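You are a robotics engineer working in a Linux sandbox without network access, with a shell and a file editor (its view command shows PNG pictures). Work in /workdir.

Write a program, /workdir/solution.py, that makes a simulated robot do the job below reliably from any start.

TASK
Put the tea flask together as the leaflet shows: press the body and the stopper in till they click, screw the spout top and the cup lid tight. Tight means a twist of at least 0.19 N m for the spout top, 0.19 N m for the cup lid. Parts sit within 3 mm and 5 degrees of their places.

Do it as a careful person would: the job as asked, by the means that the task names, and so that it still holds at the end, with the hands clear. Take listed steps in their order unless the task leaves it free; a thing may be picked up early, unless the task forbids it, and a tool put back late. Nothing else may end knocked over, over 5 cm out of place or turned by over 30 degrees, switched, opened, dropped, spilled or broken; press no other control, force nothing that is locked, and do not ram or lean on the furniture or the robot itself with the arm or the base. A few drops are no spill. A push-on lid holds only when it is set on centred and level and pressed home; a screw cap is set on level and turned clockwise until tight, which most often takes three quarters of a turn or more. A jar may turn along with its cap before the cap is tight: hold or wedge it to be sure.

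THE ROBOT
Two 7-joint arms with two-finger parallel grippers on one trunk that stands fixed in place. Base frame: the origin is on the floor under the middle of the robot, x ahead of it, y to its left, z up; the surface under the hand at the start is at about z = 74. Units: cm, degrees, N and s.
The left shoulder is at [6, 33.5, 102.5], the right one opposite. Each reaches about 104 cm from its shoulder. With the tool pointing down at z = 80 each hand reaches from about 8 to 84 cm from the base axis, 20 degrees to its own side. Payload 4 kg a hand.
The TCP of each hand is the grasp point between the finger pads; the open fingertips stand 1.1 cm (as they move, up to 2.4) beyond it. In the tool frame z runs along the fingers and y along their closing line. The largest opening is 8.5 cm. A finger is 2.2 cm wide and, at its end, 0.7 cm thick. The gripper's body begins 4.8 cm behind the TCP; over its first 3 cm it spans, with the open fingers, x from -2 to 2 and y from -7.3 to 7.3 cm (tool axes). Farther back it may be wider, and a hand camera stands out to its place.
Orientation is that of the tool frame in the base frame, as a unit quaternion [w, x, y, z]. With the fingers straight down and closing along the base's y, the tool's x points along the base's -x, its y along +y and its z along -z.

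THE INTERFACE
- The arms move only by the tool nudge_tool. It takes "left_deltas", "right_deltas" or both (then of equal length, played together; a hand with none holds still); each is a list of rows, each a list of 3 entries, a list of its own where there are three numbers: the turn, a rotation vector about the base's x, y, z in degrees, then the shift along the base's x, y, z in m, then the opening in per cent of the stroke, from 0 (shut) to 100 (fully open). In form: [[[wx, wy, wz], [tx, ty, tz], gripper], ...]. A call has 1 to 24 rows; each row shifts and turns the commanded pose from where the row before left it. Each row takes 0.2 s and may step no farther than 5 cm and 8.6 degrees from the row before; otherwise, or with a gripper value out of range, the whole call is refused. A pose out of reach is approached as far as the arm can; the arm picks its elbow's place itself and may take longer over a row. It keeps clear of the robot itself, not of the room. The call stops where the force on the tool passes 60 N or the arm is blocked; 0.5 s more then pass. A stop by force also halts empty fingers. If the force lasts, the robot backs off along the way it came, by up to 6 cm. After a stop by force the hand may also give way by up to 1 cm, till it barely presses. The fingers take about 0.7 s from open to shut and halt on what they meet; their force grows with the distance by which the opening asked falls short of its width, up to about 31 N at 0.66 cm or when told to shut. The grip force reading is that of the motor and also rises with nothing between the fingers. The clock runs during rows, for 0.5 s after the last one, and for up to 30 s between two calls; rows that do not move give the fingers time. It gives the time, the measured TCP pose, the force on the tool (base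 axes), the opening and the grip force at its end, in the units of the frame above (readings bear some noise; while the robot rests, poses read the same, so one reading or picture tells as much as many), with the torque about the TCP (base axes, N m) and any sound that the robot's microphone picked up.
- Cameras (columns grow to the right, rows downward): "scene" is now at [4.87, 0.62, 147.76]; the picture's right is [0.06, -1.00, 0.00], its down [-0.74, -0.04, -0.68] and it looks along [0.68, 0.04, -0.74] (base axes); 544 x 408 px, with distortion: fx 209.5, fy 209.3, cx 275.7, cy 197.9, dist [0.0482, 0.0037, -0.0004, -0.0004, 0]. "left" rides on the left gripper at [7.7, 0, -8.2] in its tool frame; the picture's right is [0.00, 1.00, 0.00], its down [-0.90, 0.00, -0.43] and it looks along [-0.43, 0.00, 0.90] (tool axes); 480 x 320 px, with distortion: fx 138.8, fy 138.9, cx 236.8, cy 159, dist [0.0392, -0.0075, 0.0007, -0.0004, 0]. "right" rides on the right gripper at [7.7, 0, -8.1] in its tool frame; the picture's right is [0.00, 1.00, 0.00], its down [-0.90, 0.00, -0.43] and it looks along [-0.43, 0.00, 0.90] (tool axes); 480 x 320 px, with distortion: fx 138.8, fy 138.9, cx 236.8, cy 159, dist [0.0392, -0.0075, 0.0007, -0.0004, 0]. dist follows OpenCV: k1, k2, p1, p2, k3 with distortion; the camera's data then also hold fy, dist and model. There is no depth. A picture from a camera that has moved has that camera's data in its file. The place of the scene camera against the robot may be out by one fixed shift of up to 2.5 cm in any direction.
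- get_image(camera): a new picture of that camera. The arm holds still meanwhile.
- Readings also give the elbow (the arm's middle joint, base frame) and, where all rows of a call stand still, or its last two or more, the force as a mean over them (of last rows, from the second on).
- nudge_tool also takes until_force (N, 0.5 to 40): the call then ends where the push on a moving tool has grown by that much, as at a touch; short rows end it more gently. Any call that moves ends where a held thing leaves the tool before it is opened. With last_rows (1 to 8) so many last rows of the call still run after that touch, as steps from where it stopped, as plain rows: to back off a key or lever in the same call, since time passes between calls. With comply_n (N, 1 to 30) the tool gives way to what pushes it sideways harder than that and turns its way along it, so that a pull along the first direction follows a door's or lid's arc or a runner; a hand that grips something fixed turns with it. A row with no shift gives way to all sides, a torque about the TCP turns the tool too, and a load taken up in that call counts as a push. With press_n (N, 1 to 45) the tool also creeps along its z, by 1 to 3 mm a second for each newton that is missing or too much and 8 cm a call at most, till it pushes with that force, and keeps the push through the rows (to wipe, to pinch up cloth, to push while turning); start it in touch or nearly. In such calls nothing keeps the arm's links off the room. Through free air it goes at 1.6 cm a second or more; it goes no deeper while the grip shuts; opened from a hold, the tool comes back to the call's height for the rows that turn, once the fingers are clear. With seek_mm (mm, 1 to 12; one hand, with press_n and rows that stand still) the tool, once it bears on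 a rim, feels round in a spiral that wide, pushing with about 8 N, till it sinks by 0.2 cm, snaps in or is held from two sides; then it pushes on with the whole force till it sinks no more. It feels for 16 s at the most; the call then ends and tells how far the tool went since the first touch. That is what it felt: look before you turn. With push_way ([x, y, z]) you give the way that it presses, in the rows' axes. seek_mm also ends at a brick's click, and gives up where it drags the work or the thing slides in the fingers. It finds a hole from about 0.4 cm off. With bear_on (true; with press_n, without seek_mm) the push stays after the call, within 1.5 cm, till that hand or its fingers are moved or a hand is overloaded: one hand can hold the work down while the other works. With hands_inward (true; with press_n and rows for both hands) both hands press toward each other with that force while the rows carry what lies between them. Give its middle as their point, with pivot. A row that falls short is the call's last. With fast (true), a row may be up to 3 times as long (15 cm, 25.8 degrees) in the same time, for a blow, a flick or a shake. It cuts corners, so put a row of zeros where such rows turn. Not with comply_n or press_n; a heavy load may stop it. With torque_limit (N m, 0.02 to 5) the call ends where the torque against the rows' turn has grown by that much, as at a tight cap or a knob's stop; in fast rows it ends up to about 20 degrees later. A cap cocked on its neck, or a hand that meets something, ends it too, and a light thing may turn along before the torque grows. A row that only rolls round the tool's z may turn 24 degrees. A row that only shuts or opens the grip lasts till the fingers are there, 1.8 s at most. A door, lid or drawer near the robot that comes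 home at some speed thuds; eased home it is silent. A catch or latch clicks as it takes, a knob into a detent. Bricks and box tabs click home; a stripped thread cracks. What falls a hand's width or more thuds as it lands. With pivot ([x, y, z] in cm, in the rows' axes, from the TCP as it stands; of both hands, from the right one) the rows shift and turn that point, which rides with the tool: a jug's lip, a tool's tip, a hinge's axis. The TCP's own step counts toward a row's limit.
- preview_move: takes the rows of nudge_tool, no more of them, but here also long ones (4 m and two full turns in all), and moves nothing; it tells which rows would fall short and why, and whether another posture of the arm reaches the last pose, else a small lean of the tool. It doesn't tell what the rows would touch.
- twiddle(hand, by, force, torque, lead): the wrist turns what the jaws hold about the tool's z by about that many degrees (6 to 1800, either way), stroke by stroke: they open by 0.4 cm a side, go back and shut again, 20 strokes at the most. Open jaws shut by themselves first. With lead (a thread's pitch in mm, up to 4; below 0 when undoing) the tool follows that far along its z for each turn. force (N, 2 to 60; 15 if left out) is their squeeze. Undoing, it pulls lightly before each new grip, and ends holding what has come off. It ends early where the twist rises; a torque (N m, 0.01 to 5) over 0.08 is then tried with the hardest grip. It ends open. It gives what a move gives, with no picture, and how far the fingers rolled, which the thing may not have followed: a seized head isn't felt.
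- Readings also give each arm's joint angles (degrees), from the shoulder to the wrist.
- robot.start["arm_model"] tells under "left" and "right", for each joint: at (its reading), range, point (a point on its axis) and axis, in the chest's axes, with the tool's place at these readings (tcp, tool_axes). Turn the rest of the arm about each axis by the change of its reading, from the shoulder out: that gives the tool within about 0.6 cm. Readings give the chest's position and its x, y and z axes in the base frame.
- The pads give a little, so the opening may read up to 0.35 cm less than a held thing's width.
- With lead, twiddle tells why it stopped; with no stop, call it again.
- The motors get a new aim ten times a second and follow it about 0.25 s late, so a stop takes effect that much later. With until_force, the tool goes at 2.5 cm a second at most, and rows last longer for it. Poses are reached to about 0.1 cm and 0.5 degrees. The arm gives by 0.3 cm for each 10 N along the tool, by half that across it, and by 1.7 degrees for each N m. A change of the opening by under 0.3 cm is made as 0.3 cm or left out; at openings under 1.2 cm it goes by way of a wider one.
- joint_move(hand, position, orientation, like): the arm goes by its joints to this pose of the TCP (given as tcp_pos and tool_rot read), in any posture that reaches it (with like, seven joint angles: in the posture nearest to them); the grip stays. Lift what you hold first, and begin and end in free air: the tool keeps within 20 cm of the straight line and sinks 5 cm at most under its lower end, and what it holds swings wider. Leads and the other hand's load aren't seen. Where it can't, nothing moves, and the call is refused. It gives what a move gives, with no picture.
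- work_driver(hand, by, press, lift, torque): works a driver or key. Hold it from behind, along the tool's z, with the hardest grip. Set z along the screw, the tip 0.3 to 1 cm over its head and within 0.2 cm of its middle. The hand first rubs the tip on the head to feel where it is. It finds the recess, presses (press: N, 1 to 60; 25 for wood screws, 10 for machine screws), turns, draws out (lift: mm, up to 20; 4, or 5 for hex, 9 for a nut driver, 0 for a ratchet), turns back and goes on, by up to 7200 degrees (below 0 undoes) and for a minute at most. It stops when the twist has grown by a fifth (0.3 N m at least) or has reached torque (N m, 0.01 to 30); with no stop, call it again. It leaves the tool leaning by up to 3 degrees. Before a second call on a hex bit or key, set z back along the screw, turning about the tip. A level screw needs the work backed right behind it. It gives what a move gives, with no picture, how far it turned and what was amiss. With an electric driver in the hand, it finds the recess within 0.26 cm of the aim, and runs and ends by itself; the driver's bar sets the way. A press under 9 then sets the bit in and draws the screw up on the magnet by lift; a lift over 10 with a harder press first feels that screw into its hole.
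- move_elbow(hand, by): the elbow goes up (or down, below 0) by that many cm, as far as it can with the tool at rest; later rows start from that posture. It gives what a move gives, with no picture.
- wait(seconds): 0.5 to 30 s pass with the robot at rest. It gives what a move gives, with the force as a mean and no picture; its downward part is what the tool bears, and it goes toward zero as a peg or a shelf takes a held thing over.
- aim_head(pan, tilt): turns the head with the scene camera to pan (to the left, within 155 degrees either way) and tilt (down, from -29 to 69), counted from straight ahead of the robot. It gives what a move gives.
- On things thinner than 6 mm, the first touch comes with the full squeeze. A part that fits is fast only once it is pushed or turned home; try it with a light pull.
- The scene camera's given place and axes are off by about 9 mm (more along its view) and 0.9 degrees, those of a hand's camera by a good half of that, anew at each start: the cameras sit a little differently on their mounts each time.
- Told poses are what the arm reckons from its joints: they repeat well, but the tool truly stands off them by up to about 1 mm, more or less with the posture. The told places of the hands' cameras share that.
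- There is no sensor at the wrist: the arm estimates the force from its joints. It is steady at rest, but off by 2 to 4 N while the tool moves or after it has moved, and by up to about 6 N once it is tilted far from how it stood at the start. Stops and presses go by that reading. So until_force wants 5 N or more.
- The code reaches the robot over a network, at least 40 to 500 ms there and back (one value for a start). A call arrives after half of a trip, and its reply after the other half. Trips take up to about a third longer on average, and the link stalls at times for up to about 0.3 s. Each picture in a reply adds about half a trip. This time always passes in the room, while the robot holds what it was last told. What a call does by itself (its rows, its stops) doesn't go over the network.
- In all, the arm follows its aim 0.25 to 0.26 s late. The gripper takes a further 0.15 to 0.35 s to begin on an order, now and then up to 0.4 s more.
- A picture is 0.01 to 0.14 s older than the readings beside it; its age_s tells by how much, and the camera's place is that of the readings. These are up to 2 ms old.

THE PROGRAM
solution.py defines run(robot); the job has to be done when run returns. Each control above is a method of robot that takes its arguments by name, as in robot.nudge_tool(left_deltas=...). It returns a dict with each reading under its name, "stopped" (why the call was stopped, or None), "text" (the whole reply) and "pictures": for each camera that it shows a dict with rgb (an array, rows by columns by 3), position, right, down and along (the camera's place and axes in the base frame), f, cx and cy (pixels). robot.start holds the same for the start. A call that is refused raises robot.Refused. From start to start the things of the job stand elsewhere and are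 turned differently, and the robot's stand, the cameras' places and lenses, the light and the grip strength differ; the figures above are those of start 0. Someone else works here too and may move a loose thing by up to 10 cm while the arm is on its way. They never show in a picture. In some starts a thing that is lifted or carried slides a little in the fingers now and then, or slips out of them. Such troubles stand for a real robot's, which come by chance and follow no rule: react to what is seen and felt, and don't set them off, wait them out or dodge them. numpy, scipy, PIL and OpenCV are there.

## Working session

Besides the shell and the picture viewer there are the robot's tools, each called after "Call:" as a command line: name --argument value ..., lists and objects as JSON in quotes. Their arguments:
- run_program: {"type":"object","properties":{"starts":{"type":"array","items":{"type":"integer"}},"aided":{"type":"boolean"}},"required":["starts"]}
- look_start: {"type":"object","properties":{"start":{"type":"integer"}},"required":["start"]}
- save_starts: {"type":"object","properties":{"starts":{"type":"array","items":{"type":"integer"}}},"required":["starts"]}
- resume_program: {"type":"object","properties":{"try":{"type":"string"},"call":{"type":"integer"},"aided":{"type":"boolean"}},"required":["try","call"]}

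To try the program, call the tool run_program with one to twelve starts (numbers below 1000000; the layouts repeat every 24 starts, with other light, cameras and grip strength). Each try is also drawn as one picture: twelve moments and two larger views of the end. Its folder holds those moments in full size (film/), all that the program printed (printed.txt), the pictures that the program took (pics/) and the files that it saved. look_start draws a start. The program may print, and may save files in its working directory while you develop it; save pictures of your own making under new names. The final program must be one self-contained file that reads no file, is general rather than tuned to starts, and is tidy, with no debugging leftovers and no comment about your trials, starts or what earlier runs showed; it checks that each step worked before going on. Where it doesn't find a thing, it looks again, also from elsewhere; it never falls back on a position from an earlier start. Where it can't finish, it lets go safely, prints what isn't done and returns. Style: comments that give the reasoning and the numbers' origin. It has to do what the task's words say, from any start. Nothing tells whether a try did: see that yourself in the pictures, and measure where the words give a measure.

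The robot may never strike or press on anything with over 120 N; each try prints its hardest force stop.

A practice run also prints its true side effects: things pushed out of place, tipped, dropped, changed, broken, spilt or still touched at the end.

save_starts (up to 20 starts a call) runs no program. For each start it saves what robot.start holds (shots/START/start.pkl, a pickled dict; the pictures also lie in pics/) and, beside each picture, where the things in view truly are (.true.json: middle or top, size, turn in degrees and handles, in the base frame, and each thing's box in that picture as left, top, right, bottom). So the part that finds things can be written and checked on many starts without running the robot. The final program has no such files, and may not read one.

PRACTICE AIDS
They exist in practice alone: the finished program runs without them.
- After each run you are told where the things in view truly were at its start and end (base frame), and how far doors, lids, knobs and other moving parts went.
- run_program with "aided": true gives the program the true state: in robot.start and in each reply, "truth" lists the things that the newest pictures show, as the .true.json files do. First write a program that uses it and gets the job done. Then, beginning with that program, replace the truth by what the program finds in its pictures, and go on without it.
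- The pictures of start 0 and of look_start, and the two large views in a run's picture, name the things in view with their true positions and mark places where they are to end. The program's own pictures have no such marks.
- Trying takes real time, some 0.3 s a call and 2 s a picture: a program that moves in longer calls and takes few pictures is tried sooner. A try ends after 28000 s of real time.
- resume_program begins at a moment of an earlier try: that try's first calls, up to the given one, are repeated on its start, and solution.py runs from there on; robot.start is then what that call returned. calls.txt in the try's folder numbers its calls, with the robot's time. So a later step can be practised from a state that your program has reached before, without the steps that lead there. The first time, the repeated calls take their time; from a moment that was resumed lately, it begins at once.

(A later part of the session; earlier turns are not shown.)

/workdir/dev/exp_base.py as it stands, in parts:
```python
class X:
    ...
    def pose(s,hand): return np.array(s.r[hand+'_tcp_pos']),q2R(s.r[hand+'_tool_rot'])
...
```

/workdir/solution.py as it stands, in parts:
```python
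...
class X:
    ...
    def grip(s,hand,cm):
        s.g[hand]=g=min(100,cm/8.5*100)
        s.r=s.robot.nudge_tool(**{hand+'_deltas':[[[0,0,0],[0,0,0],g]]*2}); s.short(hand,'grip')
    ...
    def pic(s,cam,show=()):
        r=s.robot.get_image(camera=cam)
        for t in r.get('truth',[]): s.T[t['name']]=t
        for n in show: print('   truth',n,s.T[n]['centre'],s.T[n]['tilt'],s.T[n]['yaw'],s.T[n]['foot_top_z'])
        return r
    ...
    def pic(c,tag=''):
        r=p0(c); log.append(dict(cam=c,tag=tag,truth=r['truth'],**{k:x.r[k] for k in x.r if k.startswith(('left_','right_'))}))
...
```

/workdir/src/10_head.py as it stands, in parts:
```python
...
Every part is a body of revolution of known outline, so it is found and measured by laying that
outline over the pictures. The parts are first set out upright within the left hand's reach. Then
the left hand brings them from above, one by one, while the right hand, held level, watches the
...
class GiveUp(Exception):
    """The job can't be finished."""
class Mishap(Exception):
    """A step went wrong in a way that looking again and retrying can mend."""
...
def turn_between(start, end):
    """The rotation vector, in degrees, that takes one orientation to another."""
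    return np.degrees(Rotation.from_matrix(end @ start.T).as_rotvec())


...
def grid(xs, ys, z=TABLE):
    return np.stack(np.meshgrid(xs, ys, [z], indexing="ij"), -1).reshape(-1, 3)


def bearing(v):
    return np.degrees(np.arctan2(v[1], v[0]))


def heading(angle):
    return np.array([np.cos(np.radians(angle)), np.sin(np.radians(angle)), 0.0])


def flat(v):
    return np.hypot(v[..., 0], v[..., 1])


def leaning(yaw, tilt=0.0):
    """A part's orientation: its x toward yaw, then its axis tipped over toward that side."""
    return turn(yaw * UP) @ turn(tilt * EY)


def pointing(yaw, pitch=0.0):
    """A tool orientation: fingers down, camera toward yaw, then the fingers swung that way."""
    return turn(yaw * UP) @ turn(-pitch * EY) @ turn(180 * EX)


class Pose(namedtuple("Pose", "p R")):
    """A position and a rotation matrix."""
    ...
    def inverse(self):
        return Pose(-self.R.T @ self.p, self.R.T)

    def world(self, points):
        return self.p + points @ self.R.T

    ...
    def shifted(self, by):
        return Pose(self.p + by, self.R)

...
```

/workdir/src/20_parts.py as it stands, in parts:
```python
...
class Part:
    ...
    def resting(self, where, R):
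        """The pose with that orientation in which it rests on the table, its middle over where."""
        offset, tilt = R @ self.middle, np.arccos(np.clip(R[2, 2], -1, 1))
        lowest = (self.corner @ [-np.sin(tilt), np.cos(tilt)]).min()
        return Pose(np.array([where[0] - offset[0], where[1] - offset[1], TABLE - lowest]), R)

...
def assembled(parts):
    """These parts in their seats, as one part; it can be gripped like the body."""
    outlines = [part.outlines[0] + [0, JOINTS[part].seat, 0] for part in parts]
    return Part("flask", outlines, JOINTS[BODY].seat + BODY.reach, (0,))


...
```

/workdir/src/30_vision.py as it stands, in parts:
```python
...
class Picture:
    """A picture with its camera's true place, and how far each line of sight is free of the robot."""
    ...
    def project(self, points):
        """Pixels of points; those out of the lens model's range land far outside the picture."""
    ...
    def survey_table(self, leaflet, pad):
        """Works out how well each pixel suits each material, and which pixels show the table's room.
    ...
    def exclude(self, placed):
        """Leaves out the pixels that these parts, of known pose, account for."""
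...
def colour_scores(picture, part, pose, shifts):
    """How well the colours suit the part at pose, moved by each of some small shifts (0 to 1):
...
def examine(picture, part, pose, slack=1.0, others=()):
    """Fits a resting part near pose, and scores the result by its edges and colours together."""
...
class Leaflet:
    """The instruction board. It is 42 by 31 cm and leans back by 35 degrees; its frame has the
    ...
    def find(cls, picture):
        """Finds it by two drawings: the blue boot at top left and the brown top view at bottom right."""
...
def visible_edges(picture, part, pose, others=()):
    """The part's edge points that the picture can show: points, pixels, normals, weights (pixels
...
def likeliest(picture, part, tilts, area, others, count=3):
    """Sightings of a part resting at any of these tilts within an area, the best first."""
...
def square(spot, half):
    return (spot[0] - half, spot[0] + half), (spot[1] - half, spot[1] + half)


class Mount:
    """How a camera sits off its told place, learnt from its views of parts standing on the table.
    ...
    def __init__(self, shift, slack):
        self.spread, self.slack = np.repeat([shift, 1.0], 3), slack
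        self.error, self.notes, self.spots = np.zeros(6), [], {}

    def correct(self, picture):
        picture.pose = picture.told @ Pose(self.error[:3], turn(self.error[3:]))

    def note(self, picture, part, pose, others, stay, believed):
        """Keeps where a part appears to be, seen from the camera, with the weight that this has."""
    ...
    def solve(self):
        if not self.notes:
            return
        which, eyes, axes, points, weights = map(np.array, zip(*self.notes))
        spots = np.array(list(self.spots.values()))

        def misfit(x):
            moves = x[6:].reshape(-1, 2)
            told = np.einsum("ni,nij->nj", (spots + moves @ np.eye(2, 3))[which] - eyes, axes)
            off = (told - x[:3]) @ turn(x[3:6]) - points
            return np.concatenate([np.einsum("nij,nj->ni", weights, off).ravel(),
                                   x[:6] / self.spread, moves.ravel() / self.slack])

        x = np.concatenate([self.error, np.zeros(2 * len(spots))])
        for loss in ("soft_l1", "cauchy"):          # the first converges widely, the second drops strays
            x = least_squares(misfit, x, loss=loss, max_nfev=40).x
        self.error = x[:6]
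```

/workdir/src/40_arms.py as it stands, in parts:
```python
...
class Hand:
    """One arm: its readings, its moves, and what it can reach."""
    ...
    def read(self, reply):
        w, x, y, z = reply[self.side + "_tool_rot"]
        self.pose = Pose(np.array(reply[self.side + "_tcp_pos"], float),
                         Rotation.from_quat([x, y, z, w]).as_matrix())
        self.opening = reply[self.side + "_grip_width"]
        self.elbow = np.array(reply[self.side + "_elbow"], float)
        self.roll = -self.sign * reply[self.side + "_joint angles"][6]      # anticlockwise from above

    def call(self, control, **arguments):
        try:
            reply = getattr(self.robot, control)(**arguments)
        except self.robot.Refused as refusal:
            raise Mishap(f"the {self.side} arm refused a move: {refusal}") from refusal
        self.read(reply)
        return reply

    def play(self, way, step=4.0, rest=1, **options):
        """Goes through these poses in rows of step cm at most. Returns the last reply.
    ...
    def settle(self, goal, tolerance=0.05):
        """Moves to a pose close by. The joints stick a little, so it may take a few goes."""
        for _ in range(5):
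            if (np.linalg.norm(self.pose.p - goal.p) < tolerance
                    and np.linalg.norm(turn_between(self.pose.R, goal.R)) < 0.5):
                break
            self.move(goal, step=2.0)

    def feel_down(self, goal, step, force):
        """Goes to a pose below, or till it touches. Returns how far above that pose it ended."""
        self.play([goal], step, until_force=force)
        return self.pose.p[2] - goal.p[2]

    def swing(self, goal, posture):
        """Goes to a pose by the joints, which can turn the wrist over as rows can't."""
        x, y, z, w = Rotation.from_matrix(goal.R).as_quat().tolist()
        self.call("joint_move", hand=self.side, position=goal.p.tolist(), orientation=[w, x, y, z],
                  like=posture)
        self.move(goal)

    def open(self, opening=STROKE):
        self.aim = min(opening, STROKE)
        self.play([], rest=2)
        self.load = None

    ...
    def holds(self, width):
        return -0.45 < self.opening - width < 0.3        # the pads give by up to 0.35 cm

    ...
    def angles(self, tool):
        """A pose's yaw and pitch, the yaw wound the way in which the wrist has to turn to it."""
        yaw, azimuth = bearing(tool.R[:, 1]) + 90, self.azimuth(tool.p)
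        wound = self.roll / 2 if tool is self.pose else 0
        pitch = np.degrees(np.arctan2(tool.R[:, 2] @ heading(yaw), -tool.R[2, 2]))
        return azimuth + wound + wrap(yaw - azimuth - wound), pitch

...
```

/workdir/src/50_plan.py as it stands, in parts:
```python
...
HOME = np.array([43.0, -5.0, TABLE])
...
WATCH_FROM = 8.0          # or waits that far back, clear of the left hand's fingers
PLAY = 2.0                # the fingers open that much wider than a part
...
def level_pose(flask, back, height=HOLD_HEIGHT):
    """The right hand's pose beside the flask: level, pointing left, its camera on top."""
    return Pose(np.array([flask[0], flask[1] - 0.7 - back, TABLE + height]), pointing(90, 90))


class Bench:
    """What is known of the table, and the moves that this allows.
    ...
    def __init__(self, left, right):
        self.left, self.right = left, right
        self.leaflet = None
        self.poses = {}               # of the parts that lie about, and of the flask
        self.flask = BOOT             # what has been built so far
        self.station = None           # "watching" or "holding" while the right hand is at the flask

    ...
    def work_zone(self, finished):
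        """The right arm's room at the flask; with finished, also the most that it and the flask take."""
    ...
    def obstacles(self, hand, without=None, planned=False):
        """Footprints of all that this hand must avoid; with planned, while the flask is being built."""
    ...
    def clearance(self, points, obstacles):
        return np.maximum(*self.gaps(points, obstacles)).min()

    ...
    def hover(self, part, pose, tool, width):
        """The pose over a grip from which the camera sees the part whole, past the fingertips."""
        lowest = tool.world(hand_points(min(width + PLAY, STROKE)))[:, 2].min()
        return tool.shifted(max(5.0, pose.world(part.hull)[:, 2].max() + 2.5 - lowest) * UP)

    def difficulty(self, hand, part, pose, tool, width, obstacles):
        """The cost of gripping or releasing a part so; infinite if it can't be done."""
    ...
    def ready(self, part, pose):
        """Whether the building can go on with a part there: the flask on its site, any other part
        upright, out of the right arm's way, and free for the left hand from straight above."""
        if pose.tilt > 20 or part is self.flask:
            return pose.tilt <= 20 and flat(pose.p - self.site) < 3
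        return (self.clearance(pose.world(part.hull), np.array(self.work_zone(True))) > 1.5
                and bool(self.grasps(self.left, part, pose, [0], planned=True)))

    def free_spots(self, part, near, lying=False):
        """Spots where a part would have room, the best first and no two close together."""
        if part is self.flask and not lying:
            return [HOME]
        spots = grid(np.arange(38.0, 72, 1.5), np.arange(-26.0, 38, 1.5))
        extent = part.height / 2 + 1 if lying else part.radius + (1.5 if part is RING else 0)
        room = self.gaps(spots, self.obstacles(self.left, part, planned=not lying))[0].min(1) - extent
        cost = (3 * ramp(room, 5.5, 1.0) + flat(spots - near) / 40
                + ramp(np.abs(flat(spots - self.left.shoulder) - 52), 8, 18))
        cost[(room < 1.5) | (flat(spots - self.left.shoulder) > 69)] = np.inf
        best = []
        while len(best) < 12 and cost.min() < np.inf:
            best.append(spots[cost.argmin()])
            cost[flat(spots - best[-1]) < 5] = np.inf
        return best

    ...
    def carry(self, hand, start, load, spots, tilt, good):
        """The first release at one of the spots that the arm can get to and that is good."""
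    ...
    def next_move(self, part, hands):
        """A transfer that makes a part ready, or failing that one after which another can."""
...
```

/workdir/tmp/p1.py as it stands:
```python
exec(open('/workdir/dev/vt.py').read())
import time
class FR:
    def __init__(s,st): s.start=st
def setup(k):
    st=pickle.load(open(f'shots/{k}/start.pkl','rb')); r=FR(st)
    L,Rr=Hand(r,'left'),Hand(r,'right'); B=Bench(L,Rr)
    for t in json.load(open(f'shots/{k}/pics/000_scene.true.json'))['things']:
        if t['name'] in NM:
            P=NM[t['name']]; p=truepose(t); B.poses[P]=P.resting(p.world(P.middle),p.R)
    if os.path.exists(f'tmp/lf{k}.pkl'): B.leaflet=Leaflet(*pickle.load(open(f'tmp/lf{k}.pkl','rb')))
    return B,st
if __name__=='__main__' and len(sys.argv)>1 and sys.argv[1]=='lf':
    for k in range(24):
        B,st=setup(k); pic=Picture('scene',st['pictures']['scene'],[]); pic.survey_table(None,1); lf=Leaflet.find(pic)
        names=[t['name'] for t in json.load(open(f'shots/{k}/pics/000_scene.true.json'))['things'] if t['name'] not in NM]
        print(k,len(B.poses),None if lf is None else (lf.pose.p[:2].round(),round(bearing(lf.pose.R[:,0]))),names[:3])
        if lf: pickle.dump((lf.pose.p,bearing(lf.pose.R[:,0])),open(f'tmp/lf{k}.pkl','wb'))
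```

```bash
cd /workdir; cat > tmp/p2.py <<'EOF'
__name__='x'
exec(open('/workdir/tmp/p1.py').read())
def order(B):
    todo=[p for p,pose in B.poses.items() if not B.ready(p,pose)]
    return sorted(todo,key=lambda p:(p is BODY and B.clearance(B.poses[p].world(p.hull),np.array(B.work_zone(True)))>1.5, p is B.flask))
for k in range(int(sys.argv[1]),24,2):
    B,st=setup(k); t0=time.time(); txt=[]
    if B.leaflet is None: B.leaflet=Leaflet([88,0],0)
    for it in range(16):
        todo=order(B)
        if not todo: break
        for p in todo:
            mv=B.next_move(p,(B.left,B.right))
            if mv: break
            txt.append('!'+p.name[-4:])
        else:
            txt.append('STUCK '+str([(p.name,B.poses[p].p.round()) for p in todo])); break
        g,(tool,pose)=mv; B.poses[p]=pose
        txt.append(f'{p.name[-4:]}{g.hand.side[0].upper()}{g.hand.angles(g.tool)[1]:.0f}>{pose.p[0]:.0f},{pose.p[1]:.0f}'+(f't{pose.tilt:.0f}' if pose.tilt>5 else ''))
    print(k,round(time.time()-t0),' '.join(txt),flush=True)
EOF
(OMP_NUM_THREADS=1 timeout 500 python3 tmp/p2.py 0 > tmp/o0 2>&1 &  OMP_NUM_THREADS=1 timeout 500 python3 tmp/p2.py 1 > tmp/o1 2>&1; wait); cat tmp/o0 tmp/o1
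```

```text
0 3 ringL-0>56,2 sketL15>50,14  lidR15>44,7 pperR15>64,8  lidR0>59,-8 bootL0>43,-5 bodyL-38>60,20
2 3 sketR15>62,14  lidR0>40,6 pperR-0>58,-6  lidR0>42,25 bootR15>43,-5 bodyL-38>65,25
4 2 ringR25>50,31 sketR15>48,6  lidR-0>56,-4  lidR0>41,14 bootL-0>43,-5 bodyL-30>56,19
6 3 ringR35>64,20  lidR-0>50,6  topR0>48,16 pperR-0>41,6  lidR15>54,28 bootR0>43,-5 bodyL-38>65,32
8 3 ringR0>40,8 sketL15>62,13  lidL25>58,22  topR15>59,-10 pperR0>52,2 bootL0>43,-5 bodyL-30>65,30
10 2 eeveL0>44,7 ringL15>65,24  lidL15>53,13  topR0>48,22  lidR0>66,1 bootR15>43,-5 bodyR-30>54,2
12 2 eeveL15>65,26 sketL0>48,6  topR15>54,20  lidR0>38,7 bootL-0>43,-5 bodyL35>39,-14t90 bodyR-30>44,16
14 2 sketL0>50,13  lidR-0>40,13 bodyL-30>60,16 pperR0>44,6  lidR0>40,24 bootR-0>43,-5
16 2 eeveL15>53,8 ringR0>48,20  lidR-0>56,-2  topR0>41,7 pperR25>64,20  lidR15>46,31 bootR-0>43,-5 bodyR35>45,-28t90 bodyR-30>58,28
18 2  topL0>53,4 pperR-0>42,6  lidR0>64,7 bootL15>43,-5 bodyL0>45,31t90 bodyL-30>52,31
20 2 sketR0>50,8  lidR0>40,6 pperR0>60,8  lidR15>46,19 bootR0>43,-5 bodyL-30>65,32
22 2 eeveL0>44,7 ringR0>54,14 sketR-0>47,22  topR0>65,-2 pperR0>60,8  lidR-15>46,32 bootL0>43,-5 bodyL-38>65,25
1 6 eeveR15>56,4 ringR0>42,8 sketR0>50,20  topR-0>40,22 pperR0>53,13  lidR-15>46,31 bootR-0>43,-5 bodyL-15>63,28t90 bodyL-30>65,22
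3 4 ringR25>59,31 sketL25>62,6  topR0>42,7 pperR15>52,18  lidL0>58,-4 bootL15>43,-5 bodyL35>32,-18t90 bodyR-30>48,26
5 4 eeveL0>46,7 sketR0>56,4  topR0>46,20  lidR-15>56,25 bootL-0>43,-5 bodyL-0>35,-15t90 bodyR-30>59,14
7 2 pperR0>52,10  lidR0>42,7 bootR0>43,-5 bodyL-30>59,34
9 4 sketR15>53,26  lidR0>38,6 pperL0>46,14  lidL15>64,28 bootL15>43,-5 bodyL-0>35,-15t90 bodyR-30>60,8
11 3 ringR25>44,8  lidR0>58,-11 pperR0>41,18  lidR15>62,16 bootL-0>43,-5 bodyL-30>65,26
13 4 sketL-0>40,6  lidL15>65,8 pperR0>58,13  lidR0>42,26 bootR-0>43,-5 bodyL0>50,34t90 bodyL-30>56,34
15 3 eeveL25>65,28  lidR0>54,7  topL25>50,16  lidR0>42,7 bootR15>43,-5 bodyL-38>64,16
17 3 eeveL15>64,16  lidR-0>44,7  topR0>48,18 pperR15>60,-0  lidR-0>38,14 bootR0>43,-5 bodyL-30>54,30
19 2  lidL0>41,7  topL25>65,31 pperR0>42,16  lidR0>38,25 bootL0>43,-5 bodyL0>44,35t90 bodyL-30>50,36
21 2 eeveL-0>47,7 sketR0>50,18  lidR0>54,-2  topL-0>65,16 pperR0>38,4 bootR0>43,-5 bodyR-30>59,7
23 2 eeveL15>60,20  lidR15>52,14  topR0>41,7 pperR-0>46,20  lidL15>52,28 bootL0>43,-5 bodyR52>52,4
```

```bash
cd /workdir; sed -i 's/spots = grid(np.arange(38.0, 72, 1.5), np.arange(-26.0, 38, 1.5))/spots = grid(np.arange(44.0 if lying else 39.0, 72, 1.5), np.arange(-26.0, 37, 1.5))/' src/50_plan.py
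cat > src/60_job.py <<'EOF'
# ---------------------------------------------------------------------------------------------
# Keeping track of the parts
# ---------------------------------------------------------------------------------------------

FOUND = 0.45              # a part that is there scores over a half, clutter and shadows under 0.4
FAR = 5.0                 # the doubt about a place that only the scene camera has given
# Joint angles with the elbow up: the fingers down, and (the right arm) level with the camera on top.
DOWN_POSTURE, LEVEL_POSTURE = [0, 10, 0, 110, 0, 60, 0], [-15, 70, -23, 113, 97, -66, 8]


class Watcher:
    """Moves the cameras about and keeps the bench up to date."""

    def __init__(self, robot):
        self.robot = robot
        self.left, self.right = Hand(robot, "left"), Hand(robot, "right")
        self.bench = Bench(self.left, self.right)
        self.mounts = {"left": Mount(0.7, 5.0), "right": Mount(0.7, 5.0), "scene": Mount(2.0, 0.2)}
        self.doubt = {}               # how far each known place may be off
        self.stay = {}                # a new token for a part each time it has been moved
        self.lost = {}                # where the missing parts were last seen, or None

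    def take(self, camera):
        shot = self.robot.get_image(camera=camera)["pictures"][camera]
        picture = Picture(camera, shot, [box for hand in (self.left, self.right)
                                         for box in hand.boxes(hand.side == camera)])
        return self.prepared(picture)

    def prepared(self, picture):
        self.mounts[picture.camera].correct(picture)
        picture.survey_table(self.bench.leaflet, 1.0 if picture.camera == "scene" else 0.3)
        return picture

    def record(self, part, pose, doubt):
        """Enters a part at a new place."""
        self.lost.pop(part, None)
        self.bench.poses[part], self.doubt[part], self.stay[part] = pose, doubt, object()

    def lose(self, part, spot):
        self.bench.poses.pop(part, None)
        self.lost[part] = spot

    def sure(self, but):
        """The other parts whose places are known well enough to tell what they hide."""
        return [(part, pose) for part, pose in self.bench.others(but) if self.doubt[part] < 1.5]

    # Moving about

    def travel(self, hand, goal, ignoring=None):
        way = self.bench.way(hand, hand.pose, goal, hand.load, self.bench.obstacles(hand, ignoring))
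        if way is None:
            raise Mishap(f"the {hand.side} hand has no way to its goal")
        hand.move(*way, step=3.6)

    def park(self, hand):
        if hand is self.right and self.bench.station:
            self.leave_station()
        if np.linalg.norm(hand.pose.p - hand.home.p) > 2:
            self.travel(hand, hand.home)

    def make_room(self, hand):
        """Only one hand at a time works over the table."""
        if hand is self.right:
            self.park(self.left)
            if self.bench.station:
                self.leave_station()
        elif not self.bench.station:
            self.park(self.right)

    def leave_station(self):
        right = self.right
        self.park(self.left)
        if self.bench.station == "holding":
            right.open()
            self.bench.station = "watching"
            right.move(right.pose.shifted(-5 * EY), step=1.5)
        x, y, z = right.pose.p
        right.move(right.pose.shifted((101 - z) * UP), Pose(np.array([x, y - 6, 101]), right.pose.R))
        right.swing(right.home, DOWN_POSTURE)
        self.bench.station = None

    def free_hands(self):
        return (self.left,) if self.bench.station else (self.left, self.right)

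    def visit(self, spot, distance):
        """Brings the nearest free hand's camera to a spot. Returns that hand, or None if none can."""
        for hand in sorted(self.free_hands(), key=lambda hand: flat(spot - hand.shoulder)):
            for extra in (0, 4, 8):
                view = self.bench.view(hand, spot, distance + extra)
                if view:
                    self.make_room(hand)
                    self.travel(hand, view)
                    return hand
        return None

    # Looking

    def locate(self, picture, part):
        """A sighting of a part at or near its known place, or None."""
        pose, doubt, others = self.bench.poses[part], self.doubt[part], self.sure(part)
        picture.exclude(others)
        best = examine(picture, part, pose, others=others)
        if best.score < 0.55 or doubt > 1:
            tilt = min(part.tilts, key=lambda tilt: abs(tilt - pose.tilt))
            area = square(pose.world(part.middle), doubt + 1.5)
            best = max([best] + likeliest(picture, part, [tilt], area, others), key=lambda s: s.score)
        return best if best.score > FOUND else None

    def look(self, hand, target=None):
        """Checks and refines the places of the parts that a hand's camera sees well. A part that
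        should plainly be there and isn't counts as lost. Tells whether the target was found."""
        picture, mount, poses = self.take(hand.side), self.mounts[hand.side], self.bench.poses
        distance = {part: np.linalg.norm(pose.world(part.middle) - picture.pose.p)
                    for part, pose in poses.items()}
        for part in sorted(poses, key=distance.get):
            pose, others = poses[part], self.sure(part)
            inside = picture.inside(picture.project(pose.world(part.middle)), 25)
            if part is not target and (distance[part] > 32 or not inside or part not in PARTS
                                       or visible_edges(picture, part, pose, others)[4] < 0.8):
                continue
            sighting = self.locate(picture, part)
            if sighting is None:
                if part is target or (self.doubt[part] < 1 and distance[part] < 24):
                    self.lose(part, pose.world(part.middle))
                continue
            # An error of a pixel grows with the distance, and again as the view gets more slanted.
            seen, doubt = sighting.fit.pose, 0.6 * (distance[part] / 30) ** 2
            moved = flat(seen.world(part.middle) - pose.world(part.middle))
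            if moved > max(self.doubt[part], 2.0 if len(mount.notes) < 12 else 1.0):
                self.record(part, seen, doubt)
            elif part is target or doubt < self.doubt[part]:
                poses[part], self.doubt[part] = seen, doubt
            if seen.tilt < 5 and len(mount.notes) < 60:
                mount.note(picture, part, seen, others, self.stay[part], seen)
        if len(mount.notes) > mount.solved:
            mount.solve()
        return target in poses

    def calibrate(self, hand):
        """Looks at one part from several sides and heights, which tells how the camera sits."""
        mount, poses = self.mounts[hand.side], self.bench.poses
        self.make_room(hand)
        for turned, distance, aside in ((0, 16, (0, 0)), (75, 13, (-2, 4)), (20, 18, (6, -7)),
                                        (-75, 13, (3, 3)), (-20, 11, (-1, -3))):
            targets = [part for part in poses if poses[part].tilt < 5]
            targets.sort(key=lambda part: abs(flat(poses[part].p - hand.shoulder) - 52)
                         + 12 * (part in (BASKET, LID, RING)))       # these show the weakest edges
            for part in targets:
                view = self.bench.view(hand, poses[part].world(part.middle), distance, turned, aside)
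                if view:
                    self.travel(hand, view)
                    self.look(hand, part)
                    break
            if turned != -20:             # places are no better yet than the camera is known
                for part in poses:
                    self.doubt[part] = max(self.doubt[part], 1.4)
        if len(mount.notes) < 3:
            raise GiveUp(f"the {hand.side} camera shows none of the parts")

    def find_leaflet(self):
        """Returns a picture of the whole table, with the leaflet found in it."""
        for pan, tilt in ((0, 52), (0, 44), (14, 48), (-14, 48)):
            self.robot.aim_head(pan=pan, tilt=tilt)
            picture = self.take("scene")
            self.bench.leaflet = Leaflet.find(picture)
            if self.bench.leaflet:
                return self.prepared(picture)
        raise GiveUp("the leaflet isn't to be seen, so the arms can't keep clear of it")

    def survey(self):
        """Finds the leaflet and the parts, and learns how the three cameras sit."""
        bench = self.bench
        for hand in (self.left, self.right):
            hand.swing(hand.home, DOWN_POSTURE)
        scene, rough = self.find_leaflet(), {}
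        # The plainest parts first, so that the grey ones can't be mistaken for them.
        for part in (BOOT, STOPPER, SLEEVE, SPOUT, RING, CUP, BODY, BASKET, LID):
            found = likeliest(scene, part, part.tilts[:1], ROOM, list(rough.items()), 6)
            if found and found[0].score > FOUND:
                rough[part] = found[0].fit.pose
                self.record(part, rough[part], FAR)
            else:
                self.lose(part, None)
        for hand in (self.right, self.left):
            self.calibrate(hand)
        for part in rough:
            if part in bench.poses and self.doubt[part] > 1:
                self.confirm(part)
        for part, pose in rough.items():
            if part in bench.poses and pose.tilt < 5 and flat(bench.poses[part].p - pose.p) < FAR:
                self.mounts["scene"].note(scene, part, pose, (), part, bench.poses[part])
        self.mounts["scene"].solve()
        bench.leaflet = Leaflet.find(self.prepared(scene)) or bench.leaflet

    def confirm(self, part):
        hand = self.visit(self.bench.poses[part].world(part.middle), 12 + part.height / 2)
        return hand is not None and self.look(hand, part)

    def search_near(self, part, spot):
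        """Looks for a part, lying in any way, around a spot, and then closely at what might be it."""
        hand = self.visit(np.array([*spot[:2], TABLE]), 20)
        if hand is None:
            return False
        found = likeliest(self.take(hand.side), part, part.tilts, square(spot, 17), self.sure(part))
        for sighting in found[:2]:
            middle = sighting.fit.pose.world(part.middle)
            hand = sighting.score > 0.35 and self.visit(middle, 10 + part.height / 2)
            if hand:
                close = likeliest(self.take(hand.side), part, part.tilts, square(middle, 5), self.sure(part))
                if close and close[0].score > FOUND:
                    self.record(part, close[0].fit.pose, 0.3)
                    return True
        return False

    def search(self, part):
        """Finds a lost part: where it was last, then from the head, then spot by spot."""
        if self.lost[part] is not None and self.search_near(part, self.lost[part]):
            return
        self.park(self.left)
        for hand in (self.left, self.right) if self.bench.station else (self.right,):
            self.park(hand)
            found = likeliest(self.take("scene"), part, part.tilts, ((20, 110), (-60, 50)), self.sure(part))
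            for sighting in found[:2]:
                if sighting.score > 0.35 and self.search_near(part, sighting.fit.pose.world(part.middle)):
                    return
        if not any(self.search_near(part, spot) for spot in grid([38, 58, 78], [32, 12, -8, -28, -44])):
            raise GiveUp(f"the {part.name} can't be found")


# ---------------------------------------------------------------------------------------------
# The job
# ---------------------------------------------------------------------------------------------

TOUCH, BUMP = 6.0, 10.0   # N; the force reading wanders by up to 4 N in a move
PRESS = 35.0              # N; push fits take 30 N at the most
TIGHT = 0.4               # N m; twice what is asked, because the wrist's reading is rough


class Job(Watcher):
    def __init__(self, robot):
        super().__init__(robot)
        self.built = []               # the parts that are in their seats
        self.perched = None           # the next part's pose, if it sits on the flask but isn't done

    # Picking up and setting down

    def grasp(self, hand, part, tool, width):
        """Comes down on a part from straight above and grips it."""
        hand.aim = min(width + PLAY, STROKE)
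        hand.move(tool.shifted((hand.pose.p[2] - tool.p[2]) * UP), rest=3)
        if hand.feel_down(tool.shifted(0.15 * UP), 0.45, BUMP) > 0.4:
            raise Mishap(f"the fingers met something on the way to the {part.name}")
        hand.settle(tool, 0.09)
        if not hand.close(width):
            raise Mishap(f"the fingers didn't get hold of the {part.name}")

    def pick(self, part, grasp):
        """Takes a part from the table, after a last look from just above it: it may have been moved."""
        hand, tool, poses = grasp.hand, grasp.tool, self.bench.poses
        planned = poses[part]
        self.make_room(hand)
        hand.aim = STROKE
        self.travel(hand, self.bench.hover(part, planned, tool, grasp.width))
        if not self.look(hand, part):
            raise Mishap(f"the {part.name} isn't where it was")
        pose, R = poses[part], tool.R
        axis = 0 if part is RING else 2
        if part is RING or 20 < pose.tilt < 160:
            R = leaning(bearing(pose.R[:, axis]) - bearing(planned.R[:, axis])) @ R
        tool, width = part.grip(pose, R)
        if (flat(tool.p - grasp.tool.p) > 1.5 or np.linalg.norm(turn_between(R, grasp.tool.R)) > 12
                or self.bench.difficulty(hand, part, pose, tool, width,
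                                         self.bench.obstacles(hand, part)) == np.inf):
            raise Mishap(f"the {part.name} lies otherwise than planned")
        self.doubt[part] = 2.0
        self.grasp(hand, part, tool, width)
        hand.load = Load(part, hand.pose.inverse() @ poses.pop(part), width)
        hand.move(hand.pose.shifted(2 * UP), step=1.0)

    def set_down(self, hand, tool, pose):
        part, _, width = hand.load
        self.travel(hand, tool.shifted(1.8 * UP))
        hand.feel_down(tool, 0.2, TOUCH)          # it may have slid down in the fingers
        hand.open(width + PLAY)
        if pose.tilt < 60:
            pose = part.resting(pose.world(part.middle), leaning(bearing(pose.R[:, 0])))
        self.record(part, pose, 2.0)
        hand.move(self.bench.hover(part, pose, tool, width), step=1.2)
        hand.open()
        self.look(hand, part)

    def set_out(self):
        """Makes one move toward having all parts ready. Tells whether one was needed."""
        bench = self.bench
        zone = np.array(bench.work_zone(True))
        unready = [part for part, pose in bench.poses.items() if not bench.ready(part, pose)]
        if not unready:
            return False
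        # First what is in the way; the body last, so that the hands needn't pass it standing.
        unready.sort(key=lambda part: (part is BODY and bench.clearance(
            bench.poses[part].world(part.hull), zone) > 1.5, part is bench.flask))
        crowding = [part for part, pose in bench.poses.items() if part in PARTS and part not in unready
                    and any(flat(pose.p - bench.poses[other].p) < 13 for other in unready)]
        for part in unready if bench.station else unready + crowding:
            move = bench.next_move(part, self.free_hands())
            if move:
                grasp, release = move
                self.pick(part, grasp)
                load = grasp.hand.load
                tool, pose = release
                self.set_down(grasp.hand, pose.shifted((tool @ load.pose).p[2] * UP - pose.p[2] * UP)
                              @ load.pose.inverse(), pose)
                return True
        if not bench.station:
            raise GiveUp(f"no hand can get at the {unready[0].name}")
        self.leave_station()
        return True

    # At the flask

    def take_station(self, hold):
        """Brings the right hand level beside the flask, and has it hold the body if asked."""
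        bench, right = self.bench, self.right
        watch = level_pose(bench.site, WATCH_FROM)
        if bench.station == "watching" and np.linalg.norm(right.pose.p - watch.p) > 2:
            self.leave_station()
        if bench.station is None:
            self.park(self.left)
            right.open()
            right.swing(level_pose(bench.site, 14, 27), LEVEL_POSTURE)
            bench.station = "watching"
            right.move(watch.shifted(7 * UP))
            if right.feel_down(watch, 0.5, BUMP) > 1:
                raise Mishap("something lies in the right hand's way")
        if hold and bench.station != "holding":
            picture, flask = self.take("right"), bench.flask
            fit = fit_edges(picture, flask, bench.poses[flask], (0.5, 0.1, 0.3), reach=6.0)
            if fit.match < 0.4:
                self.lose(flask, bench.site)
                raise Mishap("the flask isn't where it was")
            right.move(level_pose(fit.pose.p, 3), step=2.0)
            right.play([level_pose(fit.pose.p, 0)], 0.5, until_force=BUMP)
            right.settle(level_pose(fit.pose.p, 0), 0.07)
            bench.station = "holding"
            if not right.close(2 * BODY.radius):
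                self.leave_station()
                raise Mishap("the right hand didn't get hold of the flask")

    def seat_pose(self, part, height):
        """A part's pose on the flask's axis, with its underside that high over the table."""
        return Pose(np.array([*self.bench.poses[self.bench.flask].p[:2], TABLE + height]), np.eye(3))

    def load_pose(self):
        return self.left.pose @ self.left.load.pose

    def holding_at(self, spot):
        """The left tool's pose that holds its load upright with its underside at a spot. The fingers
        close along y, so only the right camera need tell how the load sits in them."""
        load = self.left.load
        axis = load.pose.R[:, 2]
        R = pointing(0, np.degrees(np.arctan2(axis[0], -axis[2])))
        return Pose(spot - R @ load.pose.p, R)

    def sight_flask(self, part):
        """Measures the flask's axis with the left camera, which looks down past the held part."""
        bench, host, load = self.bench, JOINTS[part].host, self.left.load
        picture, flask = self.take("left"), bench.flask
        pose, held = bench.poses[flask], [(load.part, self.load_pose())]
        fit = fit_edges(picture, flask, pose, (0.3, 0.3, 0.02), others=held, reach=5.0)
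        picture.exclude(held)
        if bench.station != "holding" and colour_scores(picture, flask, fit.pose, np.zeros((1, 3))) * fit.match < 0.1:
            self.lose(flask, pose.p)
            raise Mishap("the flask isn't where it was")
        if host in (BASKET, SPOUT):               # these needn't be quite on the body's axis
            seat = JOINTS[host].seat * UP
            fit = fit_edges(picture, host, fit.pose.shifted(seat), (0.1, 0.1, 0.02), reach=2.0,
                            others=held + [(assembled([BODY, RING]), fit.pose)])
        bench.poses[flask] = Pose(np.array([*fit.pose.p[:2], TABLE]), np.eye(3))

    def side_picture(self, others=()):
        """A picture by the right camera, shifted so that it has the flask where the left hand has it."""
        picture, flask = self.take("right"), self.bench.flask
        pose = self.bench.poses[flask]
        fit = fit_edges(picture, flask, pose, (0.3, 0.15, 0.15), others=others, reach=6.0)
        shift = pose.p - fit.pose.p
        picture.pose = picture.pose.shifted(shift)
        picture.robot_boxes[:] = [(frame.shifted(shift) if k == len(picture.robot_boxes) - 1 else frame, boxes)
                                  for k, (frame, boxes) in enumerate(picture.robot_boxes)]
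        return picture

    def sight_load(self):
        """Measures with the right camera how the load has slid and tipped between the fingers."""
        left, flask = self.left, self.bench.flask
        part, expected = left.load.part, self.load_pose()
        picture = self.side_picture([(part, expected)])
        fits = [fit_edges(picture, part, expected.shifted(dx * EX + dz * UP), (0.3, 0.01, 0.3), (0, 4, 0),
                          [(flask, self.bench.poses[flask])], 5.0)
                for dx, dz in ((0, 0), (0, -0.5), (0.4, 0), (-0.4, 0))]
        fit = max(fits, key=lambda fit: fit.match - 0.1 * np.linalg.norm(fit.pose.p - expected.p))
        if fit.match > 0.3:
            left.load = left.load._replace(pose=left.pose.inverse() @ fit.pose)

    def insert(self, part):
        """Lines the held part up over the flask and lowers it into or onto its host."""
        left, joint, flask = self.left, JOINTS[part], self.bench.flask
        above = flask.height + 1.3
        aside = (part.radius + 3.2) * EX
        self.travel(left, self.holding_at(self.seat_pose(part, above).p - aside), flask)
        self.sight_flask(part)
        left.move(self.holding_at(self.seat_pose(part, above).p), step=2.0)
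        self.sight_load()
        # x is measured against the flask itself, so what is left to try is y, by the joints' play.
        for offset in (0, 0.08, -0.08, 0.16, -0.16):
            mouth = self.seat_pose(part, joint.mouth + 0.35).p + offset * EY
            left.move(self.holding_at(mouth + (self.load_pose().p[2] - mouth[2]) * UP), step=1.0)
            if left.feel_down(self.holding_at(mouth), 0.4, BUMP) > 0.4:
                raise Mishap(f"the {part.name} met the flask too soon")
            for _ in range(3):
                left.settle(self.holding_at(mouth))
                self.sight_load()
                if np.linalg.norm(self.load_pose().p - mouth) < 0.25:
                    break
            left.settle(self.holding_at(mouth), 0.035)
            if left.feel_down(self.holding_at(mouth - 0.85 * UP), 0.08, TOUCH) < 0.3:
                break
            left.move(left.pose.shifted(0.5 * UP), step=0.5)
        else:
            raise Mishap(f"the {part.name} doesn't go in")
        left.feel_down(self.holding_at(self.seat_pose(part, joint.stop - 0.08).p + offset * EY), 0.2, TOUCH)

    def press_home(self, part):
        reply = self.left.play([], rest=10, press_n=PRESS)
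        if "heard" not in reply["text"] and self.load_pose().p[2] - TABLE > JOINTS[part].seat + 0.1:
            raise Mishap(f"the {part.name} didn't click")

    def screw_tight(self, part):
        """The cap levels itself on its thread once it is let go; then it is gripped anew on the axis."""
        left = self.left
        tool, width = part.grip(self.seat_pose(part, JOINTS[part].stop), pointing(0))
        left.open(width + 0.8)
        left.settle(tool)
        for _ in range(3):
            reply = left.call("twiddle", hand="left", by=900, force=25, torque=TIGHT, lead=3.5)
            if "rose to the torque" in (reply["stopped"] or ""):
                return
        raise Mishap(f"the {part.name} doesn't get tight")

    def withdraw(self, width):
        left = self.left
        left.open(width + 1.4)
        left.move(left.pose.shifted(1.5 * UP), step=0.6, rest=0)
        left.move(left.pose.shifted(7 * UP), step=2.0)

    def find_on_flask(self, part):
        """The part's pose if the right camera shows it on the flask, in its seat or higher up."""
        flask, joint = self.bench.flask, JOINTS[part]
        below = [(flask, self.bench.poses[flask])]
        picture = self.side_picture([(part, self.seat_pose(part, joint.seat))])
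        best = (0.4, None)
        for height in np.arange(joint.seat, joint.mouth + 0.5, 0.4):
            fit = fit_edges(picture, part, self.seat_pose(part, height), (0.15, 0.05, 0.25), (0, 3, 0), below)
            score = fit.match - 0.1 * (height > joint.seat)
            if score > best[0]:
                best = (score, fit.pose)
        return best[1]

    def is_seated(self, part, pose):
        """The task allows 3 mm and 5 degrees."""
        return (pose is not None and pose.tilt < 4
                and np.linalg.norm(pose.p - self.seat_pose(part, JOINTS[part].seat).p) < 0.27)

    def mount(self, part):
        bench, left = self.bench, self.left
        self.take_station(hold=part not in (BODY, SLEEVE))
        grasps = bench.grasps(left, part, bench.poses[part], [0])
        self.pick(part, grasps[0])
        self.insert(part)
        if part in PRESSED:
            self.press_home(part)
        width = left.load.width
        if part in SCREWED:
            self.screw_tight(part)
        self.withdraw(width)
        if not self.is_seated(part, self.find_on_flask(part)):
            raise GiveUp(f"the {part.name} isn't in its seat")

    def add(self, part):
        """Counts a part as built in: from now on it and those before it are one thing."""
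        bench = self.bench
        self.built.append(part)
        if part is not BOOT:
            pose = bench.poses.pop(bench.flask)
            bench.flask = assembled(self.built)
            self.record(bench.flask, pose, 0.2)
        print(f"the {part.name} is in place")

    def recover(self):
        """Gets the hands empty and up after a mishap."""
        for hand in self.free_hands():
            load = hand.load
            if load and not hand.holds(load.width):
                self.lose(load.part, hand.pose.p)
                hand.load = None
            if hand.load is None and hand.aim == 0:
                hand.open(hand.opening + PLAY)
            if hand.pose.p[2] < 92 or flat(hand.pose.p - self.bench.site) < 9:
                hand.play([hand.pose.shifted((4 if hand.load else 8) * UP)], 1.0, until_force=2 * BUMP)
            if hand.load:
                spots = self.bench.free_spots(load.part, hand.pose.p)
                for tilt in sorted(load.part.tilts):
                    release = self.bench.carry(hand, hand.pose, load, spots, tilt, lambda pose: True)
                    if release:
                        self.set_down(hand, *release)
                        break
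                else:
                    raise GiveUp(f"there is no room to put the {load.part.name} down")
            hand.aim = STROKE

    def work(self):
        self.survey()
        mishaps, upset = 0, False
        while len(self.built) < len(PARTS):
            part = PARTS[len(self.built)]
            try:
                if upset:
                    self.recover()
                    upset = False
                while self.lost:
                    self.search(next(iter(self.lost)))
                if not self.set_out():
                    if part is not BOOT:
                        self.mount(part)
                    self.add(part)
            except Mishap as mishap:
                print(mishap)
                mishaps, upset = mishaps + 1, True
                if mishaps > 20:
                    raise GiveUp("too much has gone wrong") from mishap
        self.park(self.left)
        self.park(self.right)


def run(robot):
    job = Job(robot)
    try:
        job.work()
        print("the flask is together")
    except (GiveUp, Mishap) as reason:
        print(f"stopped: {reason}; not done: " + ", ".join(part.name for part in PARTS[len(job.built):]))
EOF
python3 - <<'EOF'
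s=open('/workdir/src/30_vision.py').read()
s=s.replace("self.error, self.notes, self.spots = np.zeros(6), [], {}","self.error, self.notes, self.spots, self.solved = np.zeros(6), [], {}, 0")
s=s.replace("        self.error = x[:6]\n","        self.error, self.solved = x[:6], len(self.notes)\n\n\n")
open('/workdir/src/30_vision.py','w').write(s)
EOF
cat > dev/debug.py <<'EOF'


# ===== DEVELOPMENT ONLY =====
import pickle as _pk, time as _tm, traceback as _tb, builtins as _bi
_NM={'flask boot':BOOT,'flask body':BODY,'cork sleeve':SLEEVE,'carry ring':RING,'tea basket':BASKET,'strainer lid':LID,'spout top':SPOUT,'stopper':STOPPER,'cup lid':CUP}
class _D: t=0; T={}; lines=[]; n=0; calls=0; job=None; pics=[]
def _log(*a):
    _D.lines.append(f'{_D.t:6.1f} c{_D.calls} '+' '.join(str(np.round(x,2)) if isinstance(x,(np.ndarray,float)) else str(x) for x in a))
def print(*a):
    _log('PRINT',*a)
    if 'is in place' not in str(a[0]): _bi.print(f'{_D.t:.0f}',*a)
class _R:
    def __init__(s,r): s.r=r; s.start=r.start; s.Refused=r.Refused
    def __getattr__(s,name):
        def f(**kw):
            rep=getattr(s.r,name)(**kw); _D.calls+=1; _D.t=rep.get('t',_D.t)
            for t in rep.get('truth',[]):
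                if t['name'] in _NM: _D.T[_NM[t['name']]]=t
            if name!='get_image':
                h=kw.get('hand') or ('left' if 'left_deltas' in kw else 'right')
                extra=[l for l in rep['text'].split('\n') if l!=rep['stopped'] and not l.startswith(('t:','left_','right_','chest','head','left joints allow','right joints allow','hardest','stops so','stopped'))]
                opt={k:v for k,v in kw.items() if k in('until_force','press_n','seek_mm','by')}
                _log('   .',name[:5],h[0],len(kw.get(h+'_deltas',[])),opt or '',rep[h+'_tcp_pos'],'F',rep[h+'_force'],'w',rep[h+'_grip_width'],'q',[round(q) for q in rep[h+'_joint angles']],rep['stopped'] or '',extra or '')
            return rep
        return f
def _true(part):
    t=_D.T.get(part)
    if t is None: return None
    c=np.array(t['centre'],float)
    return c-1.55*heading(t['yaw']) if part is RING else c
def _err(part,pose):
    p=part if part in PARTS else BOOT; c=_true(p)
    return '' if c is None else f"err{np.round(pose.world(p.middle)-c,2)} tilt{_D.T[p]['tilt']}"
def _wrap(cls,name,before=None,after=None):
    f=getattr(cls,name)
    def g(s,*a,**k):
        if before: before(s,*a,**k)
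        r=f(s,*a,**k)
        if after: after(s,r,*a,**k)
        return r
    setattr(cls,name,g)
def _key(p): return p.name if p in PARTS else len(p.outlines)
def _took(s,pic,cam):
    _D.n+=1; _D.pic=pic; _log('  pic',_D.n,cam,'call',_D.calls)
    _D.pics.append(dict(n=_D.n,call=_D.calls,cam=cam,error=s.mounts[cam].error.copy(),boxes=[(tuple(f),b) for f,b in pic.robot_boxes],poses={_key(p):tuple(q) for p,q in s.bench.poses.items()},
        load=[(_key(h.load.part),tuple(h.pose@h.load.pose)) for h in (s.left,s.right) if h.load],fits=[],truth={p.name:t for p,t in _D.T.items()},leaflet=s.bench.leaflet and tuple(s.bench.leaflet.pose)))
_wrap(Watcher,'take',after=_took)
_wrap(Watcher,'locate',after=lambda s,r,pic,part:_log('    locate',part.name,'none' if r is None else f'{r.score:.2f} D{np.linalg.norm(r.fit.pose.p-pic.pose.p):.0f} '+_err(part,r.fit.pose)))
_wrap(Watcher,'record',before=lambda s,part,pose,d:_log('  record',part.name,pose.p,round(pose.tilt),d,_err(part,pose)))
_wrap(Watcher,'lose',before=lambda s,part,spot:_log('  LOSE',part.name,spot,_true(part)))
for _n in ('calibrate','survey'): _wrap(Watcher,_n,after=lambda s,r,*a:_log('CAL',{k:(len(m.notes),m.error.round(2).tolist()) for k,m in s.mounts.items()}))
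_wrap(Watcher,'search_near',before=lambda s,part,spot:_log('SEARCH',part.name,spot,_true(part)))
_wrap(Job,'pick',before=lambda s,part,g:_log('PICK',part.name,g.hand.side,g.tool.p,np.round(g.hand.angles(g.tool)),round(g.cost,1)))
_wrap(Job,'set_down',before=lambda s,h,tool,pose:_log('SET',pose.p,round(pose.tilt),np.round(h.angles(tool))))
_wrap(Job,'mount',before=lambda s,part:_log('MOUNT',part.name))
_wrap(Job,'sight_flask',after=lambda s,r,part:_log('  flask',s.bench.poses[s.bench.flask].p,_err(s.bench.flask,s.bench.poses[s.bench.flask])))
_wrap(Job,'sight_load',after=lambda s,r:_log('  load',s.left.load.pose.p,'pitch',s.left.angles(s.holding_at(HOME))[1],'at',s.load_pose().p,_err(s.left.load.part,s.load_pose())))
_wrap(Job,'find_on_flask',after=lambda s,r,part:_log('  onflask',r and (r.p-s.seat_pose(part,JOINTS[part].seat).p),r and float(r.tilt),_D.T.get(part,{}).get('foot_top_z'),_D.T.get(part,{}).get('tilt')))
_fe=fit_edges
def fit_edges(picture,part,pose,shift,*a,**k):
    r=_fe(picture,part,pose,shift,*a,**k)
    import sys
    who=sys._getframe(1).f_code.co_name
    if who not in('examine','note') and _D.pics:
        _D.pics[-1]['fits'].append((who,_key(part),tuple(pose),tuple(r.pose),r.match,r.share,tuple(picture.pose)))
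        _log('      fit',who,part.name,r.pose.p-pose.p,'tilt',float(r.pose.tilt),'m',float(r.match),'s',float(r.share))
    return r
_run=run
def run(robot):
    _D.lines=[]; _D.T={}; _D.n=0; _D.calls=0; _D.pics=[]; _D.t=0; t0=_tm.process_time()
    try: _run(_R(robot))
    except Exception: _bi.print(_tb.format_exc()[-900:])
    _bi.print('cpu',round(_tm.process_time()-t0),'pics',_D.n,'calls',_D.calls)
    open('log.txt','w').write('\n'.join(_D.lines)+'\n'); _pk.dump(_D.pics,open('pics.pkl','wb'))
EOF
cat > dev/build.sh <<'EOF'
#!/bin/bash
cd /workdir
if [ "$1" = final ]; then cat src/*.py > solution.py; else cat src/*.py dev/debug.py $@ > solution.py; fi
python3 -c "exec(open('solution.py').read())" && wc -l solution.py
EOF
chmod +x dev/build.sh; dev/build.sh
```

```text
1743 solution.py
```

Call:
run_program --starts '[7,2]' --aided true

```text
start 7: the program ran to its end; ended at 779 s after 403 calls; force stops 0; side effects: fl body is still touched; picture: runs/016_start7/film.png
truly, at the start (base frame, cm): flask boot middle [72.6, -19.4, 74.8], turned 106.0 degrees; cork sleeve middle [75.3, 31.8, 76.4], turned 22.0 degrees; carry ring middle [67.3, 19.3, 74.4], turned 112.0 degrees; tea basket middle [66.5, 9.1, 77.0], turned -74.0 degrees; strainer lid middle [55.8, 18.4, 75.0], turned 69.0 degrees; flask body middle [59.4, 33.7, 76.6], turned -83.0 degrees; spout top middle [55.9, 1.6, 76.8], turned -166.0 degrees; stopper middle [69.6, -11.9, 75.0], turned 131.0 degrees; cup lid middle [66.1, -4.5, 76.4], turned 133.0 degrees
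truly, at the end (base frame, cm): flask boot middle [42.9, -5.0, 74.8], turned 132.0 degrees; cork sleeve middle [75.3, 31.8, 76.4], turned 22.0 degrees; carry ring middle [67.3, 19.3, 74.4], turned 112.0 degrees; tea basket middle [66.5, 9.1, 77.0], turned -74.0 degrees; strainer lid middle [55.8, 18.4, 75.0], turned 69.0 degrees; flask body middle [38.4, 4.2, 82.2], turned -108.0 degrees; spout top middle [55.9, 1.6, 76.8], turned -166.0 degrees; stopper middle [47.9, 6.9, 75.0], turned 163.0 degrees; cup lid middle [45.0, 16.0, 76.4], turned 159.0 degrees
253 the left arm fell short: None
279 the left arm fell short: None
305 the left arm fell short: None
331 the left arm fell short: None
358 the left arm fell short: None
384 the left arm fell short: None
410 the left arm fell short: None
435 the left arm fell short: None
462 the left arm fell short: None
488 the left arm fell short: None
514 the left arm fell short: None
541 the left arm fell short: None
567 the left arm fell short: None
593 the left arm fell short: None
619 the left arm fell short: None
645 the left arm fell short: None
673 the left arm fell short: None
698 the left arm fell short: None
724 the left arm fell short: None
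751 the left arm fell short: None
779 the left arm fell short: None
779 stopped: too much has gone wrong; not done: body, cork sleeve, carry ring, tea basket, strainer lid, spout top, stopper, cup lid
cpu 44 pics 63 calls 403

start 2: the program ran to its end; ended at 390 s after 169 calls; force stops 0; side effects: none; picture: runs/016_start2/film.png
truly, at the start (base frame, cm): flask boot middle [72.9, 2.5, 74.8], turned 90.0 degrees; cork sleeve middle [47.1, 15.0, 76.4], turned 176.0 degrees; carry ring middle [51.0, 33.6, 74.4], turned 109.0 degrees; tea basket middle [77.0, -19.9, 77.0], turned -64.0 degrees; strainer lid middle [64.6, -8.3, 75.0], turned 34.0 degrees; flask body middle [72.4, 17.4, 76.6], turned 110.0 degrees; spout top middle [57.0, 4.0, 76.8], turned -41.0 degrees; stopper middle [60.0, -33.6, 75.0], turned 36.0 degrees; cup lid middle [64.3, -19.8, 76.4], turned 88.0 degrees
truly, at the end (base frame, cm): flask boot middle [43.1, -5.2, 74.8], turned 52.0 degrees; cork sleeve middle [47.1, 15.0, 76.4], turned 176.0 degrees; carry ring middle [51.0, 33.6, 74.4], turned 109.0 degrees; tea basket middle [61.6, 14.6, 77.0], turned -34.0 degrees; strainer lid middle [58.5, -6.5, 75.0], turned 59.0 degrees; flask body middle [43.1, -5.2, 80.6], turned -101.0 degrees; spout top middle [57.0, 4.0, 76.8], turned -41.0 degrees; stopper middle [46.6, 5.5, 75.0], turned 81.0 degrees; cup lid middle [42.0, 25.1, 76.4], turned 137.0 degrees
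225 the boot isn't where it was
386 the left arm fell short: None
Traceback (most recent call last):
  File "solution.py", line 1740, in run
    try: _run(_R(robot))
         ~~~~^^^^^^^^^^^
  File "solution.py", line 1666, in run
    job.work()
    ~~~~~~~~^^
  File "solution.py", line 1652, in work
    self.mount(part)
    ~~~~~~~~~~^^^^^^
  File "solution.py", line 1707, in g
    r=f(s,*a,**k)
  File "solution.py", line 1595, in mount
    grasps = bench.grasps(left, part, bench.poses[part], [0])
                                      ~~~~~~~~~~~^^^^^^
KeyError: <<run_path>.Part object at 0x7fb9e28651d0>

cpu 35 pics 38 calls 169
```

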